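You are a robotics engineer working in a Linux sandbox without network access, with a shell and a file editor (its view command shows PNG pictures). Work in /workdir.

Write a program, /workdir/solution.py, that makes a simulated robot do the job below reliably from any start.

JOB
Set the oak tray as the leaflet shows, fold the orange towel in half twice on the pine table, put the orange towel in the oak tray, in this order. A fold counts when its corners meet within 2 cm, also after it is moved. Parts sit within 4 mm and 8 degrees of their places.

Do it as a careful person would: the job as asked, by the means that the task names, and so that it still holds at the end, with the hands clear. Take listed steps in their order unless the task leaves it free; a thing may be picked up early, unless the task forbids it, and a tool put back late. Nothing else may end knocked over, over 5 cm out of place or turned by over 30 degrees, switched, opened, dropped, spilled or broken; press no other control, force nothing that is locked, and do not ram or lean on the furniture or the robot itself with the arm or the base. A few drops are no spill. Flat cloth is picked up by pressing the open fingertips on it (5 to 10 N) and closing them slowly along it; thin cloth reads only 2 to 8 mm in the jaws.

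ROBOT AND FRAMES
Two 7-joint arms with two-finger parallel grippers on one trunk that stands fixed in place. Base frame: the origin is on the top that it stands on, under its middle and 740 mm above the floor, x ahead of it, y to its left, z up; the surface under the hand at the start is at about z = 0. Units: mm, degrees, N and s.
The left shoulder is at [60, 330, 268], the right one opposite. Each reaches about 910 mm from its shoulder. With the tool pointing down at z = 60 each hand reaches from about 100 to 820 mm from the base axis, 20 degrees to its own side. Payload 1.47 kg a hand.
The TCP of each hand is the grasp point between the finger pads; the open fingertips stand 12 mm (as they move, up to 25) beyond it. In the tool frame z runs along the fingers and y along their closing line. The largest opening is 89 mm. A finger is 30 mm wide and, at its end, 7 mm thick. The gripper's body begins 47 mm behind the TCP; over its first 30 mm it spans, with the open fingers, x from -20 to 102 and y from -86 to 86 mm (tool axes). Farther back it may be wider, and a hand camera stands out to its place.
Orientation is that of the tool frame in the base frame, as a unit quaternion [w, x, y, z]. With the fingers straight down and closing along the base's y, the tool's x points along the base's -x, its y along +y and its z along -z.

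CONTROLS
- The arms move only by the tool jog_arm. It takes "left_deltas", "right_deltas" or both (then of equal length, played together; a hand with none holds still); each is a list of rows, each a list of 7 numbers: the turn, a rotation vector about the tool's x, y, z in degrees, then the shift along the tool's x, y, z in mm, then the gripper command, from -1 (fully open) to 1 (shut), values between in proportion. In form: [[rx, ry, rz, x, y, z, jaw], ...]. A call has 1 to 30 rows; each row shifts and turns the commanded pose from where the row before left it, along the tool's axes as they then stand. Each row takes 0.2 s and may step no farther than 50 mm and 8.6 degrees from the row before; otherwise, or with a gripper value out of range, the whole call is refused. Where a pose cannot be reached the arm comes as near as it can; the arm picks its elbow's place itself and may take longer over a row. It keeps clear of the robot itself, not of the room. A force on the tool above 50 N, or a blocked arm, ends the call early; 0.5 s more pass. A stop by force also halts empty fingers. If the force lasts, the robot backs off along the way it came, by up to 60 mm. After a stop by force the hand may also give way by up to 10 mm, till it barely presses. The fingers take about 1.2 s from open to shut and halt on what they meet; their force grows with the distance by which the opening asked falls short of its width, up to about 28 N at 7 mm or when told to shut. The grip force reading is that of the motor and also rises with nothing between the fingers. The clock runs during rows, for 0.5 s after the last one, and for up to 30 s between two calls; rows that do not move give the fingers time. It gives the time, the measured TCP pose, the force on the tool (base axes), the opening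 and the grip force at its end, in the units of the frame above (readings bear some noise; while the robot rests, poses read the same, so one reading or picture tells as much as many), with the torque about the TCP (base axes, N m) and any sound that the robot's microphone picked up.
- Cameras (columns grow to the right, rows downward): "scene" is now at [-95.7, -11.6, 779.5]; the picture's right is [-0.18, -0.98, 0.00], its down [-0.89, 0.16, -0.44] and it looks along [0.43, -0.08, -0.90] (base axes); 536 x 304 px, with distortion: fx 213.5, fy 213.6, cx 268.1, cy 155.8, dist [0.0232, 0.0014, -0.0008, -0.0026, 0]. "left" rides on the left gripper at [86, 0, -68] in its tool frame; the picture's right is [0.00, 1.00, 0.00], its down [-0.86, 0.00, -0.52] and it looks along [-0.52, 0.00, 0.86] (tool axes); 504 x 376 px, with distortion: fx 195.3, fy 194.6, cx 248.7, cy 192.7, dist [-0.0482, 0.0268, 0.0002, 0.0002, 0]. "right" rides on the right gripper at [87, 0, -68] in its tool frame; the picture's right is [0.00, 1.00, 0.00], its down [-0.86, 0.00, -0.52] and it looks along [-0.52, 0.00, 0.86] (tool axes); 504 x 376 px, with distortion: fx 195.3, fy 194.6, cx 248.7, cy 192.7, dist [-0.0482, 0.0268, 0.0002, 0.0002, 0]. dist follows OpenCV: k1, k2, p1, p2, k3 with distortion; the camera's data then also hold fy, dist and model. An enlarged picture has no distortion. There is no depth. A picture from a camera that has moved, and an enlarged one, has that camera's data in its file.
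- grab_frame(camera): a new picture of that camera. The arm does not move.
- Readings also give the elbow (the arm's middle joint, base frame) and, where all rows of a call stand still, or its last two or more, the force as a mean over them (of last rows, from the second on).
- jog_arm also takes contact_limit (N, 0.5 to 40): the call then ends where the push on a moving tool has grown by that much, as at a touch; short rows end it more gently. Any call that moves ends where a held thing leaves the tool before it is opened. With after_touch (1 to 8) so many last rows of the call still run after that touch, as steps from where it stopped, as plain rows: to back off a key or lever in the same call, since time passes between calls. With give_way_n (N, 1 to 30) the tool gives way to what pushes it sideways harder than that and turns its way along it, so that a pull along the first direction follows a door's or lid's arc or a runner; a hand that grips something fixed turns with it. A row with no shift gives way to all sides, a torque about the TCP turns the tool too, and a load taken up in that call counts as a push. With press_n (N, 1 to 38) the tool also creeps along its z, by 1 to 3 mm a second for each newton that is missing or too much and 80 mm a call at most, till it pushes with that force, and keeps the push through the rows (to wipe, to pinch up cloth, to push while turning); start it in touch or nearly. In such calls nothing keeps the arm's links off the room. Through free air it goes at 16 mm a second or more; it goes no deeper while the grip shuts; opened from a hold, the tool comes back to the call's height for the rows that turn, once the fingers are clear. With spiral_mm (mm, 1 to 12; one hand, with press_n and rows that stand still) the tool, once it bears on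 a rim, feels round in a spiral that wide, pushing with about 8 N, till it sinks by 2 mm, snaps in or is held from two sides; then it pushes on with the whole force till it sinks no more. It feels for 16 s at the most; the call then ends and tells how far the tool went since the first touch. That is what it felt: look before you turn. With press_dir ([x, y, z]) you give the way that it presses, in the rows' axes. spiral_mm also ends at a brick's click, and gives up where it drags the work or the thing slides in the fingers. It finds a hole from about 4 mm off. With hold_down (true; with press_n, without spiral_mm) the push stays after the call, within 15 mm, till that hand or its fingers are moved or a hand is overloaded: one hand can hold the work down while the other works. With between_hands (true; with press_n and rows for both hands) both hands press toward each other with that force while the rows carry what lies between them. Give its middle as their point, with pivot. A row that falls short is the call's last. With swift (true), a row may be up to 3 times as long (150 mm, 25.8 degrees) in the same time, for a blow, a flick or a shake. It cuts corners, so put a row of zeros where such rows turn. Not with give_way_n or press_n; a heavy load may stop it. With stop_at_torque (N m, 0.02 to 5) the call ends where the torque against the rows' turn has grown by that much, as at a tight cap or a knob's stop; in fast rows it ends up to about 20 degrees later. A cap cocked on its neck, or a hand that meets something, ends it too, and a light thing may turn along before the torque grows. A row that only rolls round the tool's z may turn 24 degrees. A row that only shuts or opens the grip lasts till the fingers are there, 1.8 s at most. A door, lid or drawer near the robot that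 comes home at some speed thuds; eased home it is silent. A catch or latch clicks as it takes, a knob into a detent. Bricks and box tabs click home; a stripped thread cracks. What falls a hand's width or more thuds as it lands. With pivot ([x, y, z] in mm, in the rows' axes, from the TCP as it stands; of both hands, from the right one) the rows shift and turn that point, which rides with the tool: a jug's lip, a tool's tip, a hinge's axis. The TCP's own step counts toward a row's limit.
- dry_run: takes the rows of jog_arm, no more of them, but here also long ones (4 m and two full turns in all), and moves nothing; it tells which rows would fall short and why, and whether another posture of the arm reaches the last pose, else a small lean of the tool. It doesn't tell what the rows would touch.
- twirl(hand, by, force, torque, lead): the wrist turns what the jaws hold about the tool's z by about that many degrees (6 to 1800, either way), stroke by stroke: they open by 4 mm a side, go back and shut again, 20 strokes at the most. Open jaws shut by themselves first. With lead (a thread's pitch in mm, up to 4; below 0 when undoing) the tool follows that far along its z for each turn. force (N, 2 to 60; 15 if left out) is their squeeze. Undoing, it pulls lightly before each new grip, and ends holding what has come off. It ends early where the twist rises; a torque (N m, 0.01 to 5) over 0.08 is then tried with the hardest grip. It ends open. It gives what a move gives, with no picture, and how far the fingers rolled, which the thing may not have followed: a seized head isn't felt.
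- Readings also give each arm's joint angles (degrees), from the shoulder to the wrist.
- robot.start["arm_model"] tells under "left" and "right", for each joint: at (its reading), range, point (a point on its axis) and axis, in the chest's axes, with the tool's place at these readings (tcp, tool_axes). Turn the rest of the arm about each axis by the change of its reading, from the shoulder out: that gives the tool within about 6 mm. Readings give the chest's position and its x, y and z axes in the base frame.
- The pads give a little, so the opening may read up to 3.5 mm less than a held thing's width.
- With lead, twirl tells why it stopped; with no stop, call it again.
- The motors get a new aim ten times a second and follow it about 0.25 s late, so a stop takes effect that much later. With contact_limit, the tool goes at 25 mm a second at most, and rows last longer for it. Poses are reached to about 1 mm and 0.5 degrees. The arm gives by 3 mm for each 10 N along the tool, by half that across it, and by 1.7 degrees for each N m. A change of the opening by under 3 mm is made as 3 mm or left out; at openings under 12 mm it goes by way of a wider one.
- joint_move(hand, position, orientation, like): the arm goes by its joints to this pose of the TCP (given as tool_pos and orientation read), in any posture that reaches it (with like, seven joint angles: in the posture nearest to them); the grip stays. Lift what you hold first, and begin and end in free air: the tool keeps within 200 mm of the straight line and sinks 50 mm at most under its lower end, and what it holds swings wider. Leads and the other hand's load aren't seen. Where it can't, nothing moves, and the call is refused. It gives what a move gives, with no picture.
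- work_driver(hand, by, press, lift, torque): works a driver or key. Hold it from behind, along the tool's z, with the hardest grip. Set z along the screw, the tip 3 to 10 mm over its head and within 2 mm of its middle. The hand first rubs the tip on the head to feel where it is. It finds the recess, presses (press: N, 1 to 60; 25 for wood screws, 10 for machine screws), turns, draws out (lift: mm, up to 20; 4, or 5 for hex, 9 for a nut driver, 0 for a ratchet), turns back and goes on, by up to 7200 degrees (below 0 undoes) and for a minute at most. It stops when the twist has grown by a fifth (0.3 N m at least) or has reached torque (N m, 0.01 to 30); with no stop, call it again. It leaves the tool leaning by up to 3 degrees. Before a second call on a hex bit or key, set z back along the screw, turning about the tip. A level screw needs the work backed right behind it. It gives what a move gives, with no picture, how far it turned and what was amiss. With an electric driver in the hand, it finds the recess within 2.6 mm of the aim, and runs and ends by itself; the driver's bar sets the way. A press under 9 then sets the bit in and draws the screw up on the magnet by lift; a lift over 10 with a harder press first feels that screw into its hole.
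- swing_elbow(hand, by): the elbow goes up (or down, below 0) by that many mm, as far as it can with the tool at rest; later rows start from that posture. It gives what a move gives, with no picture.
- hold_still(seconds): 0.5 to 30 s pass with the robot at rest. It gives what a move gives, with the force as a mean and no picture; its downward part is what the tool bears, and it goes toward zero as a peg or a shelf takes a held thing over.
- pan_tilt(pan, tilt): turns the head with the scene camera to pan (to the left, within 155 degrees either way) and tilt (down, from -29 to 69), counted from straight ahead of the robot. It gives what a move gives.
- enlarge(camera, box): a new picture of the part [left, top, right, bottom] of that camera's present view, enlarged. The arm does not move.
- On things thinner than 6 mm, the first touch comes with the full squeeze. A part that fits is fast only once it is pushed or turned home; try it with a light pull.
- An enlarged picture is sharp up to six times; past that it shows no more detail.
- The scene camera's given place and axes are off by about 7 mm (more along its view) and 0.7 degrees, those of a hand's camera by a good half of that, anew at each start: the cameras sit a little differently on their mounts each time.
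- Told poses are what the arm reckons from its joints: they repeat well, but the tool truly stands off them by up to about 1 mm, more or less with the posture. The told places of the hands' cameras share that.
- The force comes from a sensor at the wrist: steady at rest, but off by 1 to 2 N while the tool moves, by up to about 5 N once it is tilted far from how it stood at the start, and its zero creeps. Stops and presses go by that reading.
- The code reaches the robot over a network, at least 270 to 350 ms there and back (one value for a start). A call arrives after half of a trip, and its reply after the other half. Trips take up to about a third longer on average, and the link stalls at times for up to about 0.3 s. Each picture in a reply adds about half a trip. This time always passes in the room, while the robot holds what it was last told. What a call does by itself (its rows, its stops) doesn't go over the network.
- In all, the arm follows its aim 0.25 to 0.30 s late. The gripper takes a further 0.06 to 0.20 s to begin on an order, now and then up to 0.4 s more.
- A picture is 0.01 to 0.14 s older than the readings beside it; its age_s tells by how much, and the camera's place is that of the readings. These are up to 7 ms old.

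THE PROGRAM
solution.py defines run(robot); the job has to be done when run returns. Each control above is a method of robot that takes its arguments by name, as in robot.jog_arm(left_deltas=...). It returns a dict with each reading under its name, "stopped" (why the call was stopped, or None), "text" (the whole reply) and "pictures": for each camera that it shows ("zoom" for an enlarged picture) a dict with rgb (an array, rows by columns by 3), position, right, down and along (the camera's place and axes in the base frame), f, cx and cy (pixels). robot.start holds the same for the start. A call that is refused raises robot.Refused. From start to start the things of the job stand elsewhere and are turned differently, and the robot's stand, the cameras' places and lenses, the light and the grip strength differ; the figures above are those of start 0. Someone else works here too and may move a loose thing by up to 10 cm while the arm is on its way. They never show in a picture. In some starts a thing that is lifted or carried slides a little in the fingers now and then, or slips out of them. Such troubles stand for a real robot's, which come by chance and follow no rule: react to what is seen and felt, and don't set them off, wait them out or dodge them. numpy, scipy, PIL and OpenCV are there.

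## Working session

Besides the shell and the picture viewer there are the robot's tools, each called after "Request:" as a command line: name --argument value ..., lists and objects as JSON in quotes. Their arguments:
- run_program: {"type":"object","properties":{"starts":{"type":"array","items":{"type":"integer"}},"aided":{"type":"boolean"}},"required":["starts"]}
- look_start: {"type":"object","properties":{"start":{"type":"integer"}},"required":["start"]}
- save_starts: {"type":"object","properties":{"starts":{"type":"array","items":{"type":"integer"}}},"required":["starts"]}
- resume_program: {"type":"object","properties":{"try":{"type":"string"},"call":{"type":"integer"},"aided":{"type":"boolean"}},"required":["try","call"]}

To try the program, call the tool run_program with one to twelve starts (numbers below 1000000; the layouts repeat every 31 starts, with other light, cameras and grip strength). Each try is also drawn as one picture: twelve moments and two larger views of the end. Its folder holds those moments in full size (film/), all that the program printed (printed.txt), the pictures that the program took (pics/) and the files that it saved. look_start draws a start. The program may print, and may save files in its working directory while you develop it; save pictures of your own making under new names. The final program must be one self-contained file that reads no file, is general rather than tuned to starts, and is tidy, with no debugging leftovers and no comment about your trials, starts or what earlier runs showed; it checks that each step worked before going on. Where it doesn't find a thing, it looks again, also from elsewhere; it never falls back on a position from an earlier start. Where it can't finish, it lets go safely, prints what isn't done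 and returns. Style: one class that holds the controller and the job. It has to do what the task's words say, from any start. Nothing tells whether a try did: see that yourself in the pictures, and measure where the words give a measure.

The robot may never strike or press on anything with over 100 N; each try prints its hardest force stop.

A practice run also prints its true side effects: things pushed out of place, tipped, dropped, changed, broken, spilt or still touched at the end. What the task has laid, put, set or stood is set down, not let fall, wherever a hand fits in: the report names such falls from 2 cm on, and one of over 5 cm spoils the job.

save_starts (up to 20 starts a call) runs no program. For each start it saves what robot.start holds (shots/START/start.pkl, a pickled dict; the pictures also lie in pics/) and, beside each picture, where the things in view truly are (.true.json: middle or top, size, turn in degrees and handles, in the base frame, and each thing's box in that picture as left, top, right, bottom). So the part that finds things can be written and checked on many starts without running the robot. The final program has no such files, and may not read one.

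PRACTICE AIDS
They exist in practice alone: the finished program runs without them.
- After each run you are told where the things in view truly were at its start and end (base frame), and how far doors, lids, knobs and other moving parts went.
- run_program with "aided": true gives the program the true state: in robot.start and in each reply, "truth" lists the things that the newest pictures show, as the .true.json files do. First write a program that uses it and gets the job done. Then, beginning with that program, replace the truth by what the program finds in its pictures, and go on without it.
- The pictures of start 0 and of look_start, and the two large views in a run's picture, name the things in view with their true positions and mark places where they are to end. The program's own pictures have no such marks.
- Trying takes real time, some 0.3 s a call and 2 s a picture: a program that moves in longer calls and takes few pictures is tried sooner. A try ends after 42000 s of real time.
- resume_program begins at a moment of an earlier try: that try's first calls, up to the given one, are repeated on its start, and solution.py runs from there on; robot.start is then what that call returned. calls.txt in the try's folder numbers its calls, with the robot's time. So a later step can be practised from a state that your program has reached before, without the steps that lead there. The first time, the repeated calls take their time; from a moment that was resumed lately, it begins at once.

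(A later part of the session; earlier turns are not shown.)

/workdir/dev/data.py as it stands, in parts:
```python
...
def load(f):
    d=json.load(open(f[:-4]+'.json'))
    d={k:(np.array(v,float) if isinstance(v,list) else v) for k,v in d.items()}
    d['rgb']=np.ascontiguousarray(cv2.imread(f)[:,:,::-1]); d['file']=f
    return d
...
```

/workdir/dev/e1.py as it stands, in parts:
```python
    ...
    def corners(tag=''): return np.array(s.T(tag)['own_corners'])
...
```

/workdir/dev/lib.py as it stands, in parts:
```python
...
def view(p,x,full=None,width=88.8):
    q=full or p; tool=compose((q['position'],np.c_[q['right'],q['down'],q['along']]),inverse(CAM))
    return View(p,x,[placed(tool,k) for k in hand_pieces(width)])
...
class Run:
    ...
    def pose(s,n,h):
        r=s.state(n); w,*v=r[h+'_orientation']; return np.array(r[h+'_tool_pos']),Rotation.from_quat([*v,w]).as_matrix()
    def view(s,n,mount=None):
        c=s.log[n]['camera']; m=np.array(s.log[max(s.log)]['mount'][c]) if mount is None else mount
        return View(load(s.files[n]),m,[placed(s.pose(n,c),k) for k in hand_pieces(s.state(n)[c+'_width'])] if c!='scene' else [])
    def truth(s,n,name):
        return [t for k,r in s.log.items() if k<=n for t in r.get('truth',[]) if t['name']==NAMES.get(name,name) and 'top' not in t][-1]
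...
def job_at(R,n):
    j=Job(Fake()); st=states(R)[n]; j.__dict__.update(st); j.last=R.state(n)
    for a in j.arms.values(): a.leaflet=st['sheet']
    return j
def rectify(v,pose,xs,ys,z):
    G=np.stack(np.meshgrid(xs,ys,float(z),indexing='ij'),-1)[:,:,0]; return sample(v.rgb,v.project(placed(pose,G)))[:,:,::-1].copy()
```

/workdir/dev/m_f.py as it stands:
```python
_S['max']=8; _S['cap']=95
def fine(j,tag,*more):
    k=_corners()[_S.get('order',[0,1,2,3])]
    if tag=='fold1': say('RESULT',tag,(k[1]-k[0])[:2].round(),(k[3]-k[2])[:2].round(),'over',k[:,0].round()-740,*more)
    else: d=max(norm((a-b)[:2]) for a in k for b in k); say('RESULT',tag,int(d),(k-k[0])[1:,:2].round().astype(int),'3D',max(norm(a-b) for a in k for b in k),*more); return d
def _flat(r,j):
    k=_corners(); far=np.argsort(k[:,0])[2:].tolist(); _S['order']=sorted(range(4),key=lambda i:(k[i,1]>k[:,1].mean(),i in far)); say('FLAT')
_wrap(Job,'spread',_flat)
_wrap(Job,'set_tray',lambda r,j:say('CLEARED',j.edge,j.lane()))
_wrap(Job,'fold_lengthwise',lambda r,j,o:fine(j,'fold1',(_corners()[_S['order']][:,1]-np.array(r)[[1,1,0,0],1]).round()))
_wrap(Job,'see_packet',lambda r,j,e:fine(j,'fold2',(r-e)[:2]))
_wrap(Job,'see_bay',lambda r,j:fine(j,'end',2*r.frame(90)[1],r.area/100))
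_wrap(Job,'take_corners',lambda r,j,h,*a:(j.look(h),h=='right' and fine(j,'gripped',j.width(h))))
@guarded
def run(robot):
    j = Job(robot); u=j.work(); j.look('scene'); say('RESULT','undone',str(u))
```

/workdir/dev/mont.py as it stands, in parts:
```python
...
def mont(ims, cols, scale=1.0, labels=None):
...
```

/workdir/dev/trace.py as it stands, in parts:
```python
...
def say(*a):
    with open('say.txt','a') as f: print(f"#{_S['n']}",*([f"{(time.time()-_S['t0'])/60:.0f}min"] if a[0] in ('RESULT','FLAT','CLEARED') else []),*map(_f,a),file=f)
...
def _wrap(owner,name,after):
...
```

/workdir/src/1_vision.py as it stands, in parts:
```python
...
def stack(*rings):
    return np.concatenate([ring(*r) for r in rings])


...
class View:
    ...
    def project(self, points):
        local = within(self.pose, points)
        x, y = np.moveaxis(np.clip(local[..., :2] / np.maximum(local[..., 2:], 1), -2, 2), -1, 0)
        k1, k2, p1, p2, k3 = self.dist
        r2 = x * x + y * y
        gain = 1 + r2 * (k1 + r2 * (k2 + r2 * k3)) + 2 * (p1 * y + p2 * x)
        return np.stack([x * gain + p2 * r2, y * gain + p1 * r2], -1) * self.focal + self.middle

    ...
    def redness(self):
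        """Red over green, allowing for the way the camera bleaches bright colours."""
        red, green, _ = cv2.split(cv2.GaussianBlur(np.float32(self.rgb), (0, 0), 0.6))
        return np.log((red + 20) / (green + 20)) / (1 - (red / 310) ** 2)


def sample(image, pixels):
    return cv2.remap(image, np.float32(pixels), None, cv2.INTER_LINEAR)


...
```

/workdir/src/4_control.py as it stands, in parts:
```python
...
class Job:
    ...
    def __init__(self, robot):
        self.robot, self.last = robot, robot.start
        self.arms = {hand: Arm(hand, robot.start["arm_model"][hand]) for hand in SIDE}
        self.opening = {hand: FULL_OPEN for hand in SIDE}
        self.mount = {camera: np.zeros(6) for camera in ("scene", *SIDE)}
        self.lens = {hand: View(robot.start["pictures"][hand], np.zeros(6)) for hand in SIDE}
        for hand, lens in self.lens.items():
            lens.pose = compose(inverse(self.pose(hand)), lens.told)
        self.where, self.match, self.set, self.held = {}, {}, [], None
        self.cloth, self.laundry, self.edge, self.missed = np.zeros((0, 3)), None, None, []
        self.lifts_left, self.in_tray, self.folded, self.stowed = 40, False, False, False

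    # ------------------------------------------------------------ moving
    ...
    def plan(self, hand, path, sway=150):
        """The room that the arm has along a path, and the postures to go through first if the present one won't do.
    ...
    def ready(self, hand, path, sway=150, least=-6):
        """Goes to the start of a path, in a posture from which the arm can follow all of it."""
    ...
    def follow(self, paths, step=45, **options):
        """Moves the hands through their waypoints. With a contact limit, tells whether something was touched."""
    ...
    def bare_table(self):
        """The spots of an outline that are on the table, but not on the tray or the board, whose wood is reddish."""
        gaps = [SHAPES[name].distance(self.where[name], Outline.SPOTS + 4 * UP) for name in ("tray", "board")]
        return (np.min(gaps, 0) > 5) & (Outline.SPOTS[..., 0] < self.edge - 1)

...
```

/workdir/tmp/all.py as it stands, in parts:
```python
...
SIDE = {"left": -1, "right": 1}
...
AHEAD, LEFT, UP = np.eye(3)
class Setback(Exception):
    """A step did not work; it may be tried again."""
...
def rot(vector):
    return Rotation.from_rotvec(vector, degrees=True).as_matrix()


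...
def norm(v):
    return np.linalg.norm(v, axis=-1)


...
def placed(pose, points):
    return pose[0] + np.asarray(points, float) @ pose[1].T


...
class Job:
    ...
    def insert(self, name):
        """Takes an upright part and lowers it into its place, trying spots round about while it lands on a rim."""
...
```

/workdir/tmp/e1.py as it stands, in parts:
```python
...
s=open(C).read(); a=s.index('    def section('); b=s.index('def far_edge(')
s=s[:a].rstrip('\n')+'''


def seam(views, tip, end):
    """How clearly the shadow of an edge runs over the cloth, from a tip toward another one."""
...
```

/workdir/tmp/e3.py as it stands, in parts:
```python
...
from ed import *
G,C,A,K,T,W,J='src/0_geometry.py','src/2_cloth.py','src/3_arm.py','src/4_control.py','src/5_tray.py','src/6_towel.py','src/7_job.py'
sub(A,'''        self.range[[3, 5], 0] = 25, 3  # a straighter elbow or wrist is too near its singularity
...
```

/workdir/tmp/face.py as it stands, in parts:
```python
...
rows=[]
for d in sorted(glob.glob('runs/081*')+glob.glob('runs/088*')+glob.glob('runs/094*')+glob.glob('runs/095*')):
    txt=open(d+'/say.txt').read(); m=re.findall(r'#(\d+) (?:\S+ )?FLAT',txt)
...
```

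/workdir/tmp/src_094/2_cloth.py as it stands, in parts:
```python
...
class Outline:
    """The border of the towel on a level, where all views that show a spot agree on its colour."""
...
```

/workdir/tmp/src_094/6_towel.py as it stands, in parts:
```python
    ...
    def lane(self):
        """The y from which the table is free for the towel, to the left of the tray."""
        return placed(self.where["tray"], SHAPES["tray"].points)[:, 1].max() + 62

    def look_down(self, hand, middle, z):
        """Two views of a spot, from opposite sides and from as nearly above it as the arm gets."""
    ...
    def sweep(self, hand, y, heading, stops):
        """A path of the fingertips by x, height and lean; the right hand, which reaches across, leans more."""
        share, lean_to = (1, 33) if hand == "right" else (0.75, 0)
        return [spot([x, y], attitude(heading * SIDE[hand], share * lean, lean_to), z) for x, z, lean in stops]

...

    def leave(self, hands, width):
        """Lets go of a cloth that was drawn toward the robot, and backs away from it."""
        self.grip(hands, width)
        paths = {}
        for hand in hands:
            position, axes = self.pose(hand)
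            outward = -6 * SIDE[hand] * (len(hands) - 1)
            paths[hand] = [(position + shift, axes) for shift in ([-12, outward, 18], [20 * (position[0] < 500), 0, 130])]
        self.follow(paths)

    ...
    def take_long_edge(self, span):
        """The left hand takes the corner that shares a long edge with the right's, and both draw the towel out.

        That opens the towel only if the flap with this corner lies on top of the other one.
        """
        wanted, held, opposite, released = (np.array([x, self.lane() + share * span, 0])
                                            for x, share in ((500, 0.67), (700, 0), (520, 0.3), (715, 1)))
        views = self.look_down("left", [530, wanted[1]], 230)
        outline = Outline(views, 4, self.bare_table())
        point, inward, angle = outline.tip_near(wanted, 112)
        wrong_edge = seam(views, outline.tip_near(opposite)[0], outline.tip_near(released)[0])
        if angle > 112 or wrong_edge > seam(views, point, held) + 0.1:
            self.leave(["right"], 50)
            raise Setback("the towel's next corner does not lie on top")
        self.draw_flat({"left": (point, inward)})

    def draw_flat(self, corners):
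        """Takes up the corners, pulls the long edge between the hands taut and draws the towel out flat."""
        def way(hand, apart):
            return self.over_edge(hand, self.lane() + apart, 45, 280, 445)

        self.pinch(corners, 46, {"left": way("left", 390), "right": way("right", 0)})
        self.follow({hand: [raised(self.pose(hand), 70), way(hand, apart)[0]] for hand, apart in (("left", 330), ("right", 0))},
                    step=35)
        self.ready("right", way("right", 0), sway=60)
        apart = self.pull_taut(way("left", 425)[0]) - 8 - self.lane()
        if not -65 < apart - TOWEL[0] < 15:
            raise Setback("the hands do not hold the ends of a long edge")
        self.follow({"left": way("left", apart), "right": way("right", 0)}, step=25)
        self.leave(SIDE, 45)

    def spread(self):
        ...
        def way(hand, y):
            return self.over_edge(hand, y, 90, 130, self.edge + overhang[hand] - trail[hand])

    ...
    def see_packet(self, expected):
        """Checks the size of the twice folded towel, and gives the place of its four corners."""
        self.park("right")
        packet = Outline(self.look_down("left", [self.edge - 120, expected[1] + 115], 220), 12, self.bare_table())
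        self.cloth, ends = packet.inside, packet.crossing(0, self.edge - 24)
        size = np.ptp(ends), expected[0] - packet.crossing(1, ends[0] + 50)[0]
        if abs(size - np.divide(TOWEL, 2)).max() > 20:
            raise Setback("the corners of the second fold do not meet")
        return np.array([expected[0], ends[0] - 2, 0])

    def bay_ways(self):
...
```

```bash
cd /workdir; cat src/2_cloth.py; grep -n "^class View" -A48 src/1_vision.py | grep -n "def \|class " ; grep -n "^def " src/1_vision.py; cat > tmp/wedge.py <<'E'
exec(open("dev/lib.py").read())
import re
from mont import mont
ims=[];L=[];D=[]
for d in sorted(glob.glob('runs/088*')+glob.glob('runs/095*')):
    txt=open(d+'/say.txt').read(); m=re.findall(r'#(\d+) (?:\S+ )?FLAT',txt); f=re.findall(r'#(\d+) \S+ RESULT fold2',txt)
    if not f: continue
    R=Run(d); k=np.array(R.truth(int(m[0]),'orange towel')['own_corners']); far=np.argsort(k[:,0])[2:].tolist(); o=sorted(range(4),key=lambda i:(k[i,1]>k[:,1].mean(),i in far))
    n=int(f[0]); k=np.array(R.truth(n,'orange towel')['own_corners'])[o][[0,1,3,2]]
    v=min([R.view(x) for x in R.files if n-4<x<=n][-2:],key=lambda v:v.pose[0][1]); pose=(np.array([759,k[:,1].min(),0]),np.eye(3))
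    ims.append(rectify(v,pose,np.arange(25,-90,-1.),np.arange(50,-20,-1.),20)); L.append(f'{d[-3:]} {int(k[3,1]-k[:,1].min())} c{int(v.pose[0][1]-pose[0][1])}'); D.append((d,n,k))
cv2.imwrite('tmp/v.png',mont(ims,10,1.8,L)); pickle.dump(D,open('tmp/wedge.pkl','wb'))
E
python3 tmp/wedge.py
```

```text
def cloth_patch(redness, share):
    """The largest patch that is redder than wood, cut off at a share of its own redness: its mask and its border."""
    level, mask, border = 0.52, np.zeros(redness.shape, bool), np.zeros((1, 2), np.int32)
    for _ in range(2):
        loops = cv2.findContours(cv2.morphologyEx(np.uint8(redness > level), cv2.MORPH_OPEN, np.ones((3, 3))),
                                 cv2.RETR_EXTERNAL, cv2.CHAIN_APPROX_NONE)[0]
        if loops:
            border = max(loops, key=cv2.contourArea)[:, 0]
            mask = cv2.fillPoly(np.zeros(redness.shape, np.uint8), [border], 1) > 0
            level = share * np.median(redness[mask])
    return mask, border


class Outline:
    """The border of the towel on a level, where all views that show a spot agree on its colour."""
    SPOTS = np.stack(np.meshgrid(np.arange(250, 800, 1.5), np.arange(-560, 660, 1.5), 0.0, indexing="ij"), -1)[:, :, 0]

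    def __init__(self, views, height, allowed, share=0.54):
        pixels = [view.project(self.SPOTS + height * UP) for view in views]
        seen = np.array([sample(view.clear, px) for view, px in zip(views, pixels)]) > 0
        redness = np.where(seen, [sample(view.redness(), px) for view, px in zip(views, pixels)], 9).min(0)
        mask, border = cloth_patch(redness * (seen.any(0) & allowed), share)
        self.inside, self.area = self.SPOTS[::3, ::3][mask[::3, ::3]], 1.5 ** 2 * mask.sum()
        if self.area < 4000:
            raise Setback("the towel is not to be seen")
        loop = gaussian_filter1d(self.SPOTS[border[:, 1], border[:, 0]], 1.2, axis=0, mode="wrap")
        self.points = along_loop(loop, int(norm(np.roll(loop, 1, 0) - loop).sum() / 2) + 1)[0]
        self.middle = (self.points.min(0) + self.points.max(0)) / 2

    def tips(self):
        """The corners, sharpest first: each one's point, the direction into the cloth, and its angle."""
        back, ahead = (unit(np.roll(self.points, shift, 0) - self.points) for shift in (14, -14))
        angles = np.where(np.cross(ahead, back)[:, 2] > 0, angle_between(ahead, back), 180)
        sharp = np.flatnonzero((angles < 135) & (angles == minimum_filter1d(angles, 25, mode="wrap")))
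        return [(self.points[i], bearing(ahead[i] + back[i]), angles[i]) for i in sharp[np.argsort(angles[sharp])]]

    def frame(self, along):
        """The pose and half sizes of the rectangle round the cloth, its x axis the long side nearest to `along`."""
        middle, sides, angle = cv2.minAreaRect(np.float32(self.points[:, :2]))
        angle = along + wrap(angle + 90 * (sides[1] > sides[0]) - along, 180)
        return (at(middle, 0), rot(UP * angle)), np.array([max(sides), min(sides)]) / 2

    def tip_near(self, point, widest=135):
        tips = [tip for tip in self.tips() if tip[2] < widest and norm(tip[0] - point) < 100]
        return min(tips, key=lambda tip: norm(tip[0] - point), default=(point, 0, 180))

    def corner(self, along, *signs):
        """The tip nearest to that corner of the frame whose x and y have these signs."""
        pose, half = self.frame(along)
        return self.tip_near(placed(pose, at(half * signs, 0)))

    def crossing(self, axis, level):
        """Where a line of constant x (axis 0) or y (axis 1) enters and leaves the cloth."""
        along = self.points[np.argsort(abs(self.points[:, axis] - level))[:36], 1 - axis]
        return np.percentile(along, [25, 75])


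def seam(views, tip, end):
    """How clearly the shadow of an edge runs over the cloth, from a tip toward another one."""
    ways = np.array([toward(angle) for angle in bearing(end - tip) + np.arange(-12, 12, 0.25)])
    points, scores = tip + 7 * UP + np.arange(140, 290, 3)[:, None] * ways[:, None], []
    for view in views:
        pixels = view.project(points)
        light = sample(view.lab, pixels)[..., 0]
        dark = (np.minimum(light[:-8], light[8:]) - light[4:-4]).clip(0, 2) * sample(view.clear, pixels)[4:-4]
        scores.append(cv2.dilate(dark, np.ones((5, 1))).mean(1).max())
    return max(scores)


def far_edge(views):
    """The x at which all views show the table's top to end."""
    spots = np.stack(np.meshgrid(np.arange(600, 900), np.arange(-450, 400, 10), 0.0, indexing="ij"), -1)[:, :, 0]
    steps, seen = 0, 20
    for view in views:
        near, far = (view.project(spots + side * AHEAD) for side in (-2.5, 2.5))
        step, clear = norm(sample(view.lab, near) - sample(view.lab, far)), sample(view.clear, near) & sample(view.clear, far)
        steps, seen = steps + (clear * step / (step + 15)).sum(1), seen + clear.sum(1)
    return spots[(steps / seen).argmax(), 0, 0] + 2


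def hanging_patch(view):
    """The pixels of the cloth that hangs into a view from above, with its paler rims."""
    redness = view.redness() * view.clear
    labels = cv2.connectedComponents(np.uint8(redness > 0.38))[1]
    return np.argwhere(np.isin(labels, labels[3][minimum_filter1d(redness[3], 5) > 0.5]))[:, ::-1]


def lowest_corner(views):
    """The lowest point of a hanging cloth, where the lines of sight to it meet; None if a view doesn't show it."""
    eyes, crossers = [], []
    for view in views:
        pixels = hanging_patch(view)
        if len(pixels) < 150:
            return None
        rays = view.sight(pixels) @ view.pose[1].T
        slopes = rays[:, 2] / np.maximum(rays @ unit(at(view.pose[1][:, 2], 0)), 0.05)
        ray = unit(rays[slopes < slopes.min() + 0.008].mean(0))
        eyes.append(view.pose[0])
        crossers.append(np.eye(3) - np.outer(ray, ray))
    return np.linalg.lstsq(np.concatenate(crossers), np.concatenate([c @ e for c, e in zip(crossers, eyes)]))[0]
1:98:class View:
4:101-    def __init__(self, picture, mount, hidden=()):
19:116-    def remount(self, mount):
22:119-    def hide(self, piece):
30:127-    def project(self, points):
38:135-    def sight(self, pixels):
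44:141-    def likeness(self, colour):
48:def stack(*rings):
52:def box(*spans):
56:def turned(step, span=360, tipped=(0, 0, 0)):
60:def bottle(colour):
155:def sample(image, pixels):
159:def calibrate(views):
187:def agreement(shape, views, pose, shifts, turns, slack, count):
206:def refine(shape, views, pose, shift, turn, frame=np.eye(3), rounds=12):
220:def settle(name, views, pose, spread):
232:def colour_vote(colour, views, points):
240:def blur(image, spread):
244:def expanse(colour, views):
250:def part_guesses(shape, views):
261:def edge_guesses(shape, views):
279:def search(name, views, allowed):
309:def locate(name, views, expected, allowed):
319:def fit_wells(view, pose, wells, height_free):
```

View /workdir/tmp/v.png

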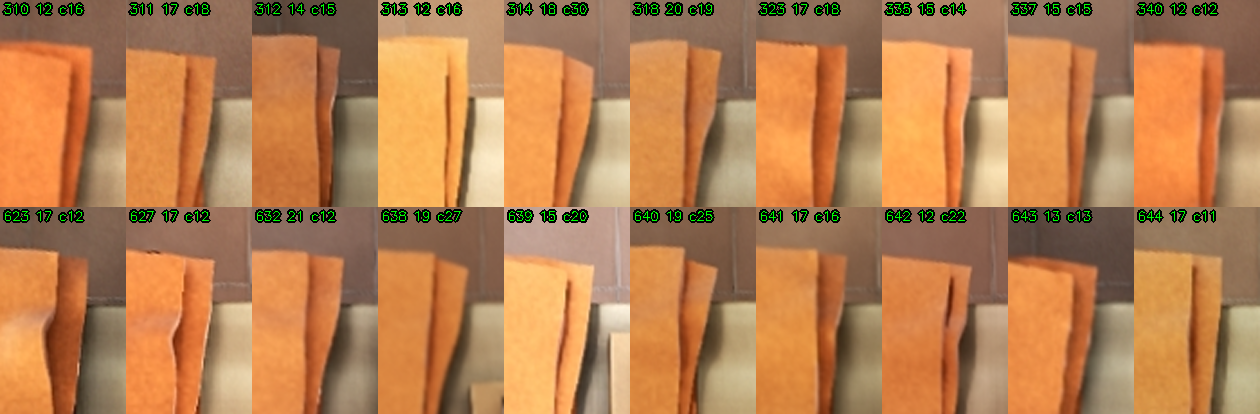

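```bash
cd /workdir && sed -n 98,157p src/1_vision.py; cat > tmp/wedge2.py <<'E'
exec(open("dev/lib.py").read())
import re
def stagger(view, corner, along):
    points = placed((corner, rot(UP * along)), np.stack(np.meshgrid(np.arange(-24, -10), np.arange(-20, 60, 0.5), 22, indexing="ij"), -1)[:, :, 0])
    pixels = view.project(points)
    red, light = (np.gradient(gaussian_filter1d(sample(image, pixels).mean(0), 2)) for image in (view.redness(), view.lab[..., 0]))
    end = red[:80].argmax()
    return (light[end + 10:end + 70].argmax() + 10) / 2, end/2-20
for d,n,k in pickle.load(open('tmp/wedge.pkl','rb')):
    R=Run(d); v=min([R.view(x) for x in R.files if n-4<x<=n][-2:],key=lambda v:v.pose[0][1])
    print(d[-3:],k[3,1]-k[:,1].min(),round(max(norm((a-b)[:2]) for a in k for b in k),1),*stagger(v,np.array([759,k[:,1].min(),0]),0),end=' | ')
E
python3 tmp/wedge2.py
```

```text
class View:
    """A picture with its camera, corrected by the camera's offset on its mount."""

    def __init__(self, picture, mount, hidden=()):
        self.told = np.array(picture["position"]), np.c_[picture["right"], picture["down"], picture["along"]]
        self.focal = np.array([picture["f"], picture.get("fy", picture["f"])])
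        self.middle = np.array([picture["cx"], picture["cy"]])
        self.dist = np.array(picture.get("dist", np.zeros(5)), float)
        self.rgb = np.ascontiguousarray(picture["rgb"])
        self.lab = cv2.cvtColor(cv2.GaussianBlur(np.float32(self.rgb) / 255, (0, 0), 0.6), cv2.COLOR_RGB2Lab)
        self.lab[..., 0] *= 0.7
        self.chroma = -np.diff(np.log(np.float32(self.rgb) + 8))
        self.likenesses = {}
        self.remount(mount)
        self.clear = np.ones(self.rgb.shape[:2], np.uint8)
        for piece in hidden:
            self.hide(piece)

    def remount(self, mount):
        self.pose = compose(self.told, (mount[:3], rot(mount[3:])))

    def hide(self, piece):
        """Marks what a convex piece covers as not seen."""
        piece = piece[within(self.pose, piece)[:, 2] > 5]
        if len(piece) > 2:
            hull = cv2.convexHull(np.int32(self.project(piece)))
            cv2.fillConvexPoly(self.clear, hull, 0)
            cv2.polylines(self.clear, [hull], True, 0, int(self.focal[0] / 20))

    def project(self, points):
        local = within(self.pose, points)
        x, y = np.moveaxis(np.clip(local[..., :2] / np.maximum(local[..., 2:], 1), -2, 2), -1, 0)
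        k1, k2, p1, p2, k3 = self.dist
        r2 = x * x + y * y
        gain = 1 + r2 * (k1 + r2 * (k2 + r2 * k3)) + 2 * (p1 * y + p2 * x)
        return np.stack([x * gain + p2 * r2, y * gain + p1 * r2], -1) * self.focal + self.middle

    def sight(self, pixels):
        """Unit lines of sight in the camera's axes."""
        matrix = np.r_[np.c_[np.diag(self.focal), self.middle], [UP]]
        flat = cv2.undistortPoints(np.float64(pixels).reshape(-1, 1, 2), matrix, self.dist)[:, 0]
        return unit(np.c_[flat, np.ones(len(flat))])

    def likeness(self, colour):
        key = str(colour)
        if key not in self.likenesses:
            offset, streak = self.chroma - np.float32(colour[0]), np.float32(colour[1]) - np.float32(colour[0])
            off = norm(offset - np.clip(offset @ streak / (streak @ streak), 0, 1)[..., None] * streak)
            self.likenesses[key] = np.float32(1 / (1 + (off / colour[2] / 1.3) ** 4))
        return self.likenesses[key]

    def redness(self):
        """Red over green, allowing for the way the camera bleaches bright colours."""
        red, green, _ = cv2.split(cv2.GaussianBlur(np.float32(self.rgb), (0, 0), 0.6))
        return np.log((red + 20) / (green + 20)) / (1 - (red / 310) ** 2)


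def sample(image, pixels):
    return cv2.remap(image, np.float32(pixels), None, cv2.INTER_LINEAR)

310 12.0 16.3 11.0 0.5 | 311 17.0 17.5 15.5 2.0 | 312 14.0 14.0 11.0 3.5 | 313 12.0 16.1 11.5 1.5 | 314 18.0 20.2 16.5 2.0 | 318 20.0 20.1 17.5 2.0 | 323 17.0 17.5 15.5 1.5 | 335 15.0 15.3 12.5 2.0 | 337 15.0 15.0 13.0 3.5 | 340 12.0 13.4 11.5 1.5 | 623 17.0 17.1 16.5 2.5 | 627 17.0 17.5 15.0 3.5 | 632 21.0 21.0 18.0 1.5 | 638 19.0 19.6 18.0 2.5 | 639 15.0 16.6 14.0 2.0 | 640 19.0 20.6 17.0 4.5 | 641 17.0 17.1 14.5 2.0 | 642 12.0 12.6 11.0 2.5 | 643 13.0 15.8 12.5 2.0 | 644 17.0 17.5 16.0 2.5 | 
```

```bash
cd /workdir && cat dev/ed.py; cp -r src tmp/src_101; python3 - <<'E'
import re
p='src/6_towel.py'; s=open(p).read()
def sub(a,b):
    global s
    assert s.count(a)==1,(a,s.count(a)); s=s.replace(a,b)
sub('''    def leave(self, hands, width):
        """Lets go of a cloth that was drawn toward the robot, and backs away from it."""''','''    def leave(self, hands, width, onward=-12):
        """Lets go of a cloth and goes on a little along x, the way that it was drawn."""''')
sub('''            paths[hand] = [(position + shift, axes) for shift in ([-12, outward, 18], [20 * (position[0] < 500), 0, 130])]''',
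'''            shifts = [onward, outward, 18], [20 * (position[0] < 500), 0, 130]
            paths[hand] = [(position + shift, axes) for shift in shifts]''')
sub('''            self.leave(["right"], 50)
            raise Setback("the towel's next''','''            self.inside_out = not self.inside_out
            self.leave(["right"], 50)
            raise Setback("the towel's next''')
sub('''        That opens the towel only if the flap with this corner lies on top of the other one.
''','''        That opens the towel only if the flap with this corner lies on top of the other one. If not, the towel
        is left as it lies, with its other side outward.
''')
sub('''        self.follow({"left": way("left", apart), "right": way("right", 0)}, step=25)
        self.leave(SIDE, 45)
''','''        if self.inside_out:
            self.turn_over(apart)
        else:
            self.follow({"left": way("left", apart), "right": way("right", 0)}, step=25)
            self.leave(SIDE, 45)

    def turn_over(self, span):
        """Lays the towel, which hangs by a long edge, down away from the robot: that brings its other side up."""
        stops = (440, 330, 33), (410, 295, 33), (460, 230, 33), (620, 112, 38), (705, 12, 42)
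        paths = {hand: self.sweep(hand, self.lane() + apart, 70, stops) for hand, apart in (("left", span), ("right", 0))}
        for hand, path in paths.items():
            self.ready(hand, [self.pose(hand), *path], sway=50)
        self.follow(paths, step=25)
        self.inside_out = False
        self.leave(SIDE, 45, 12)
''')
sub('''        packet = Outline(self.look_down("left", [self.edge - 120, expected[1] + 115], 220), 12, self.bare_table())
''','''        views = self.look_down("left", [self.edge - 120, expected[1] + 115], 220)
        packet = Outline(views, 12, self.bare_table())
''')
sub('''        return np.array([expected[0], ends[0] - 2, 0])
''','''        corner = np.array([expected[0], ends[0] - 2, 0])
        if stagger(min(views, key=lambda view: view.pose[0][1]), corner, 0) > 18.4 + self.refolds / 2:
            self.inside_out, self.refolds = True, self.refolds + 1
            raise Setback("the corners lie too far apart with this side of the towel outward")
        return corner
''')
open(p,'w').write(s)
p='src/2_cloth.py'; s=open(p).read()
sub('''def far_edge(views):''','''def stagger(view, corner, along):
    """How far the folded towel's top layer ends short of those under it, by the shadow at its edge.

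    The view is from above the towel's end, whose edge runs at `along` toward the corners.
    """
    spots = np.stack(np.meshgrid(np.arange(-24, -10), np.arange(-20, 60, 0.5), 22, indexing="ij"), -1)[:, :, 0]
    pixels = view.project(placed((corner, rot(UP * along)), spots))
    red, light = (gaussian_filter1d(sample(image, pixels).mean(0), 2, order=1) for image in (view.redness(), view.lab[..., 0]))
    end = red[:80].argmax()
    return light[end + 10:end + 70].argmax() / 2 + 6.7


def far_edge(views):''')
open(p,'w').write(s)
p='src/4_control.py'; s=open(p).read()
sub('''        self.lifts_left, self.in_tray, self.folded, self.stowed = 40, False, False, False
''','''        self.lifts_left, self.refolds = 40, 0
        self.inside_out = self.in_tray = self.folded = self.stowed = False
''')
open(p,'w').write(s)
E
cat > tmp/to.py <<'E'
exec(open("dev/lib.py").read())
import re
for d in sorted(glob.glob('runs/095*')+glob.glob('runs/088*')+glob.glob('runs/094*')):
    txt=open(d+'/say.txt').read()
    if 'FLAT' not in txt: continue
    n=int(re.findall(r'#(\d+) touch l',txt[:txt.index('FLAT')])[-1]); j=job_at(Run(d),n)
    stops = (440, 330, 33), (410, 295, 33), (460, 230, 33), (620, 112, 38), (705, 12, 42),(717,30,42),(705,142,42)
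    paths = {hand: j.sweep(hand, j.lane() + apart, 70, stops) for hand, apart in (("left", 380), ("right", 0))}
    print(d[-3:],round(j.lane()),[(round(r[0]),len(r[1])) for r in [j.plan(h,[j.pose(h),*p],50) for h,p in paths.items()]],end='; ')
E
python3 tmp/to.py
```

```text
def sub(f,a,b):
    s=open(f).read(); assert s.count(a)==1,(f,a,s.count(a)); open(f,'w').write(s.replace(a,b))
import re
def method(f,name,new):
    s=open(f).read(); m=re.search(r'^( *)def '+name+r'\(.*?(?=^\1def |^\1# ---|^class |^def |^# ---|\Z)',s,re.S|re.M); assert m,name
    tail=re.search(r'\n*$',m[0])[0]
    open(f,'w').write(s[:m.start()]+(new.strip('\n')+tail if new else '')+s[m.end():])
310 -46 [(35, 0), (22, 0)]; 311 5 [(36, 0), (18, 0)]; 312 -15 [(35, 0), (20, 0)]; 313 -44 [(24, 0), (22, 0)]; 314 20 [(23, 0), (19, 0)]; 318 57 [(34, 0), (12, 0)]; 323 -12 [(25, 0), (18, 0)]; 335 14 [(25, 0), (16, 0)]; 337 47 [(27, 0), (16, 0)]; 340 4 [(25, 0), (15, 0)]; 623 -43 [(23, 0), (23, 0)]; 625 55 [(21, 0), (14, 0)]; 626 39 [(20, 0), (17, 0)]; 627 11 [(22, 0), (17, 0)]; 629 -28 [(35, 0), (22, 0)]; 631 10 [(36, 0), (17, 0)]; 632 50 [(27, 0), (15, 0)]; 634 39 [(32, 0), (16, 0)]; 635 -1 [(35, 0), (14, 0)]; 636 -55 [(25, 0), (23, 0)]; 623 -43 [(23, 0), (23, 0)]; 627 11 [(22, 0), (16, 0)]; 632 51 [(38, 0), (15, 0)]; 638 70 [(38, 0), (11, 0)]; 639 66 [(33, 0), (12, 0)]; 640 19 [(24, 0), (19, 0)]; 641 38 [(37, 0), (17, 0)]; 642 42 [(37, 0), (17, 0)]; 643 -46 [(23, 0), (22, 0)]; 644 40 [(24, 0), (17, 0)]; 
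```

```bash
cd /workdir && python3 - <<'E'
import sys; sys.path.insert(0,'dev')
from ed import *
sub('src/6_towel.py','''        paths = {hand: self.sweep(hand, self.lane() + apart, 70, stops) for hand, apart in (("left", span), ("right", 0))}
        for hand, path in paths.items():
            self.ready(hand, [self.pose(hand), *path], sway=50)
        self.follow(paths, step=25)
''','''        self.follow({hand: self.sweep(hand, self.lane() + span * (hand == "left"), 70, stops) for hand in SIDE}, step=25)
''')
sub('dev/m_f.py',"@guarded","_wrap(globals(),'stagger',lambda r,*a:fine(None,'stagger',r))\n_wrap(Job,'turn_over',lambda r,j,s:say('RESULT','turned'))\n@guarded")
sub('dev/m_f.py',"say('FLAT')","say('FLAT'); say('RESULT','face',int(np.sign(np.cross(k[1]-k[0],k[2]-k[1])[2])))")
sub('dev/m_f.py',"_S['cap']=95","_S['cap']=130")
E
dev/mk.sh m_f; cat dev/chk.py | head -30; python3 dev/chk.py
```

```text
import ast,builtins,sys
src=open('/workdir/solution.py').read(); t=ast.parse(src)
fn={n.name for n in ast.walk(t) if isinstance(n,(ast.FunctionDef,ast.ClassDef))}
defs=fn|{n.id for n in ast.walk(t) if isinstance(n,ast.Name) and isinstance(n.ctx,ast.Store)}|{a.arg for n in ast.walk(t) if isinstance(n,ast.arguments) for a in n.args+[x for x in (n.vararg,n.kwarg) if x]}|{(a.asname or a.name) for n in ast.walk(t) if isinstance(n,(ast.Import,ast.ImportFrom)) for a in n.names}|set(dir(builtins))|{n.name for n in ast.walk(t) if isinstance(n,ast.ExceptHandler)}
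print('undefined',{n.id for n in ast.walk(t) if isinstance(n,ast.Name)}-defs)
at={n.attr for n in ast.walk(t) if isinstance(n,ast.Attribute) and isinstance(n.ctx,ast.Store)}|defs
print('attrs',{n.attr for n in ast.walk(t) if isinstance(n,ast.Attribute) and isinstance(n.value,ast.Name) and n.value.id=='self'}-at-{'__dict__'})
print('unused',fn-{n.id for n in ast.walk(t) if isinstance(n,ast.Name)}-{n.attr for n in ast.walk(t) if isinstance(n,ast.Attribute)})
undefined set()
attrs set()
unused {'boot', 'save', 'clear_table'}
```

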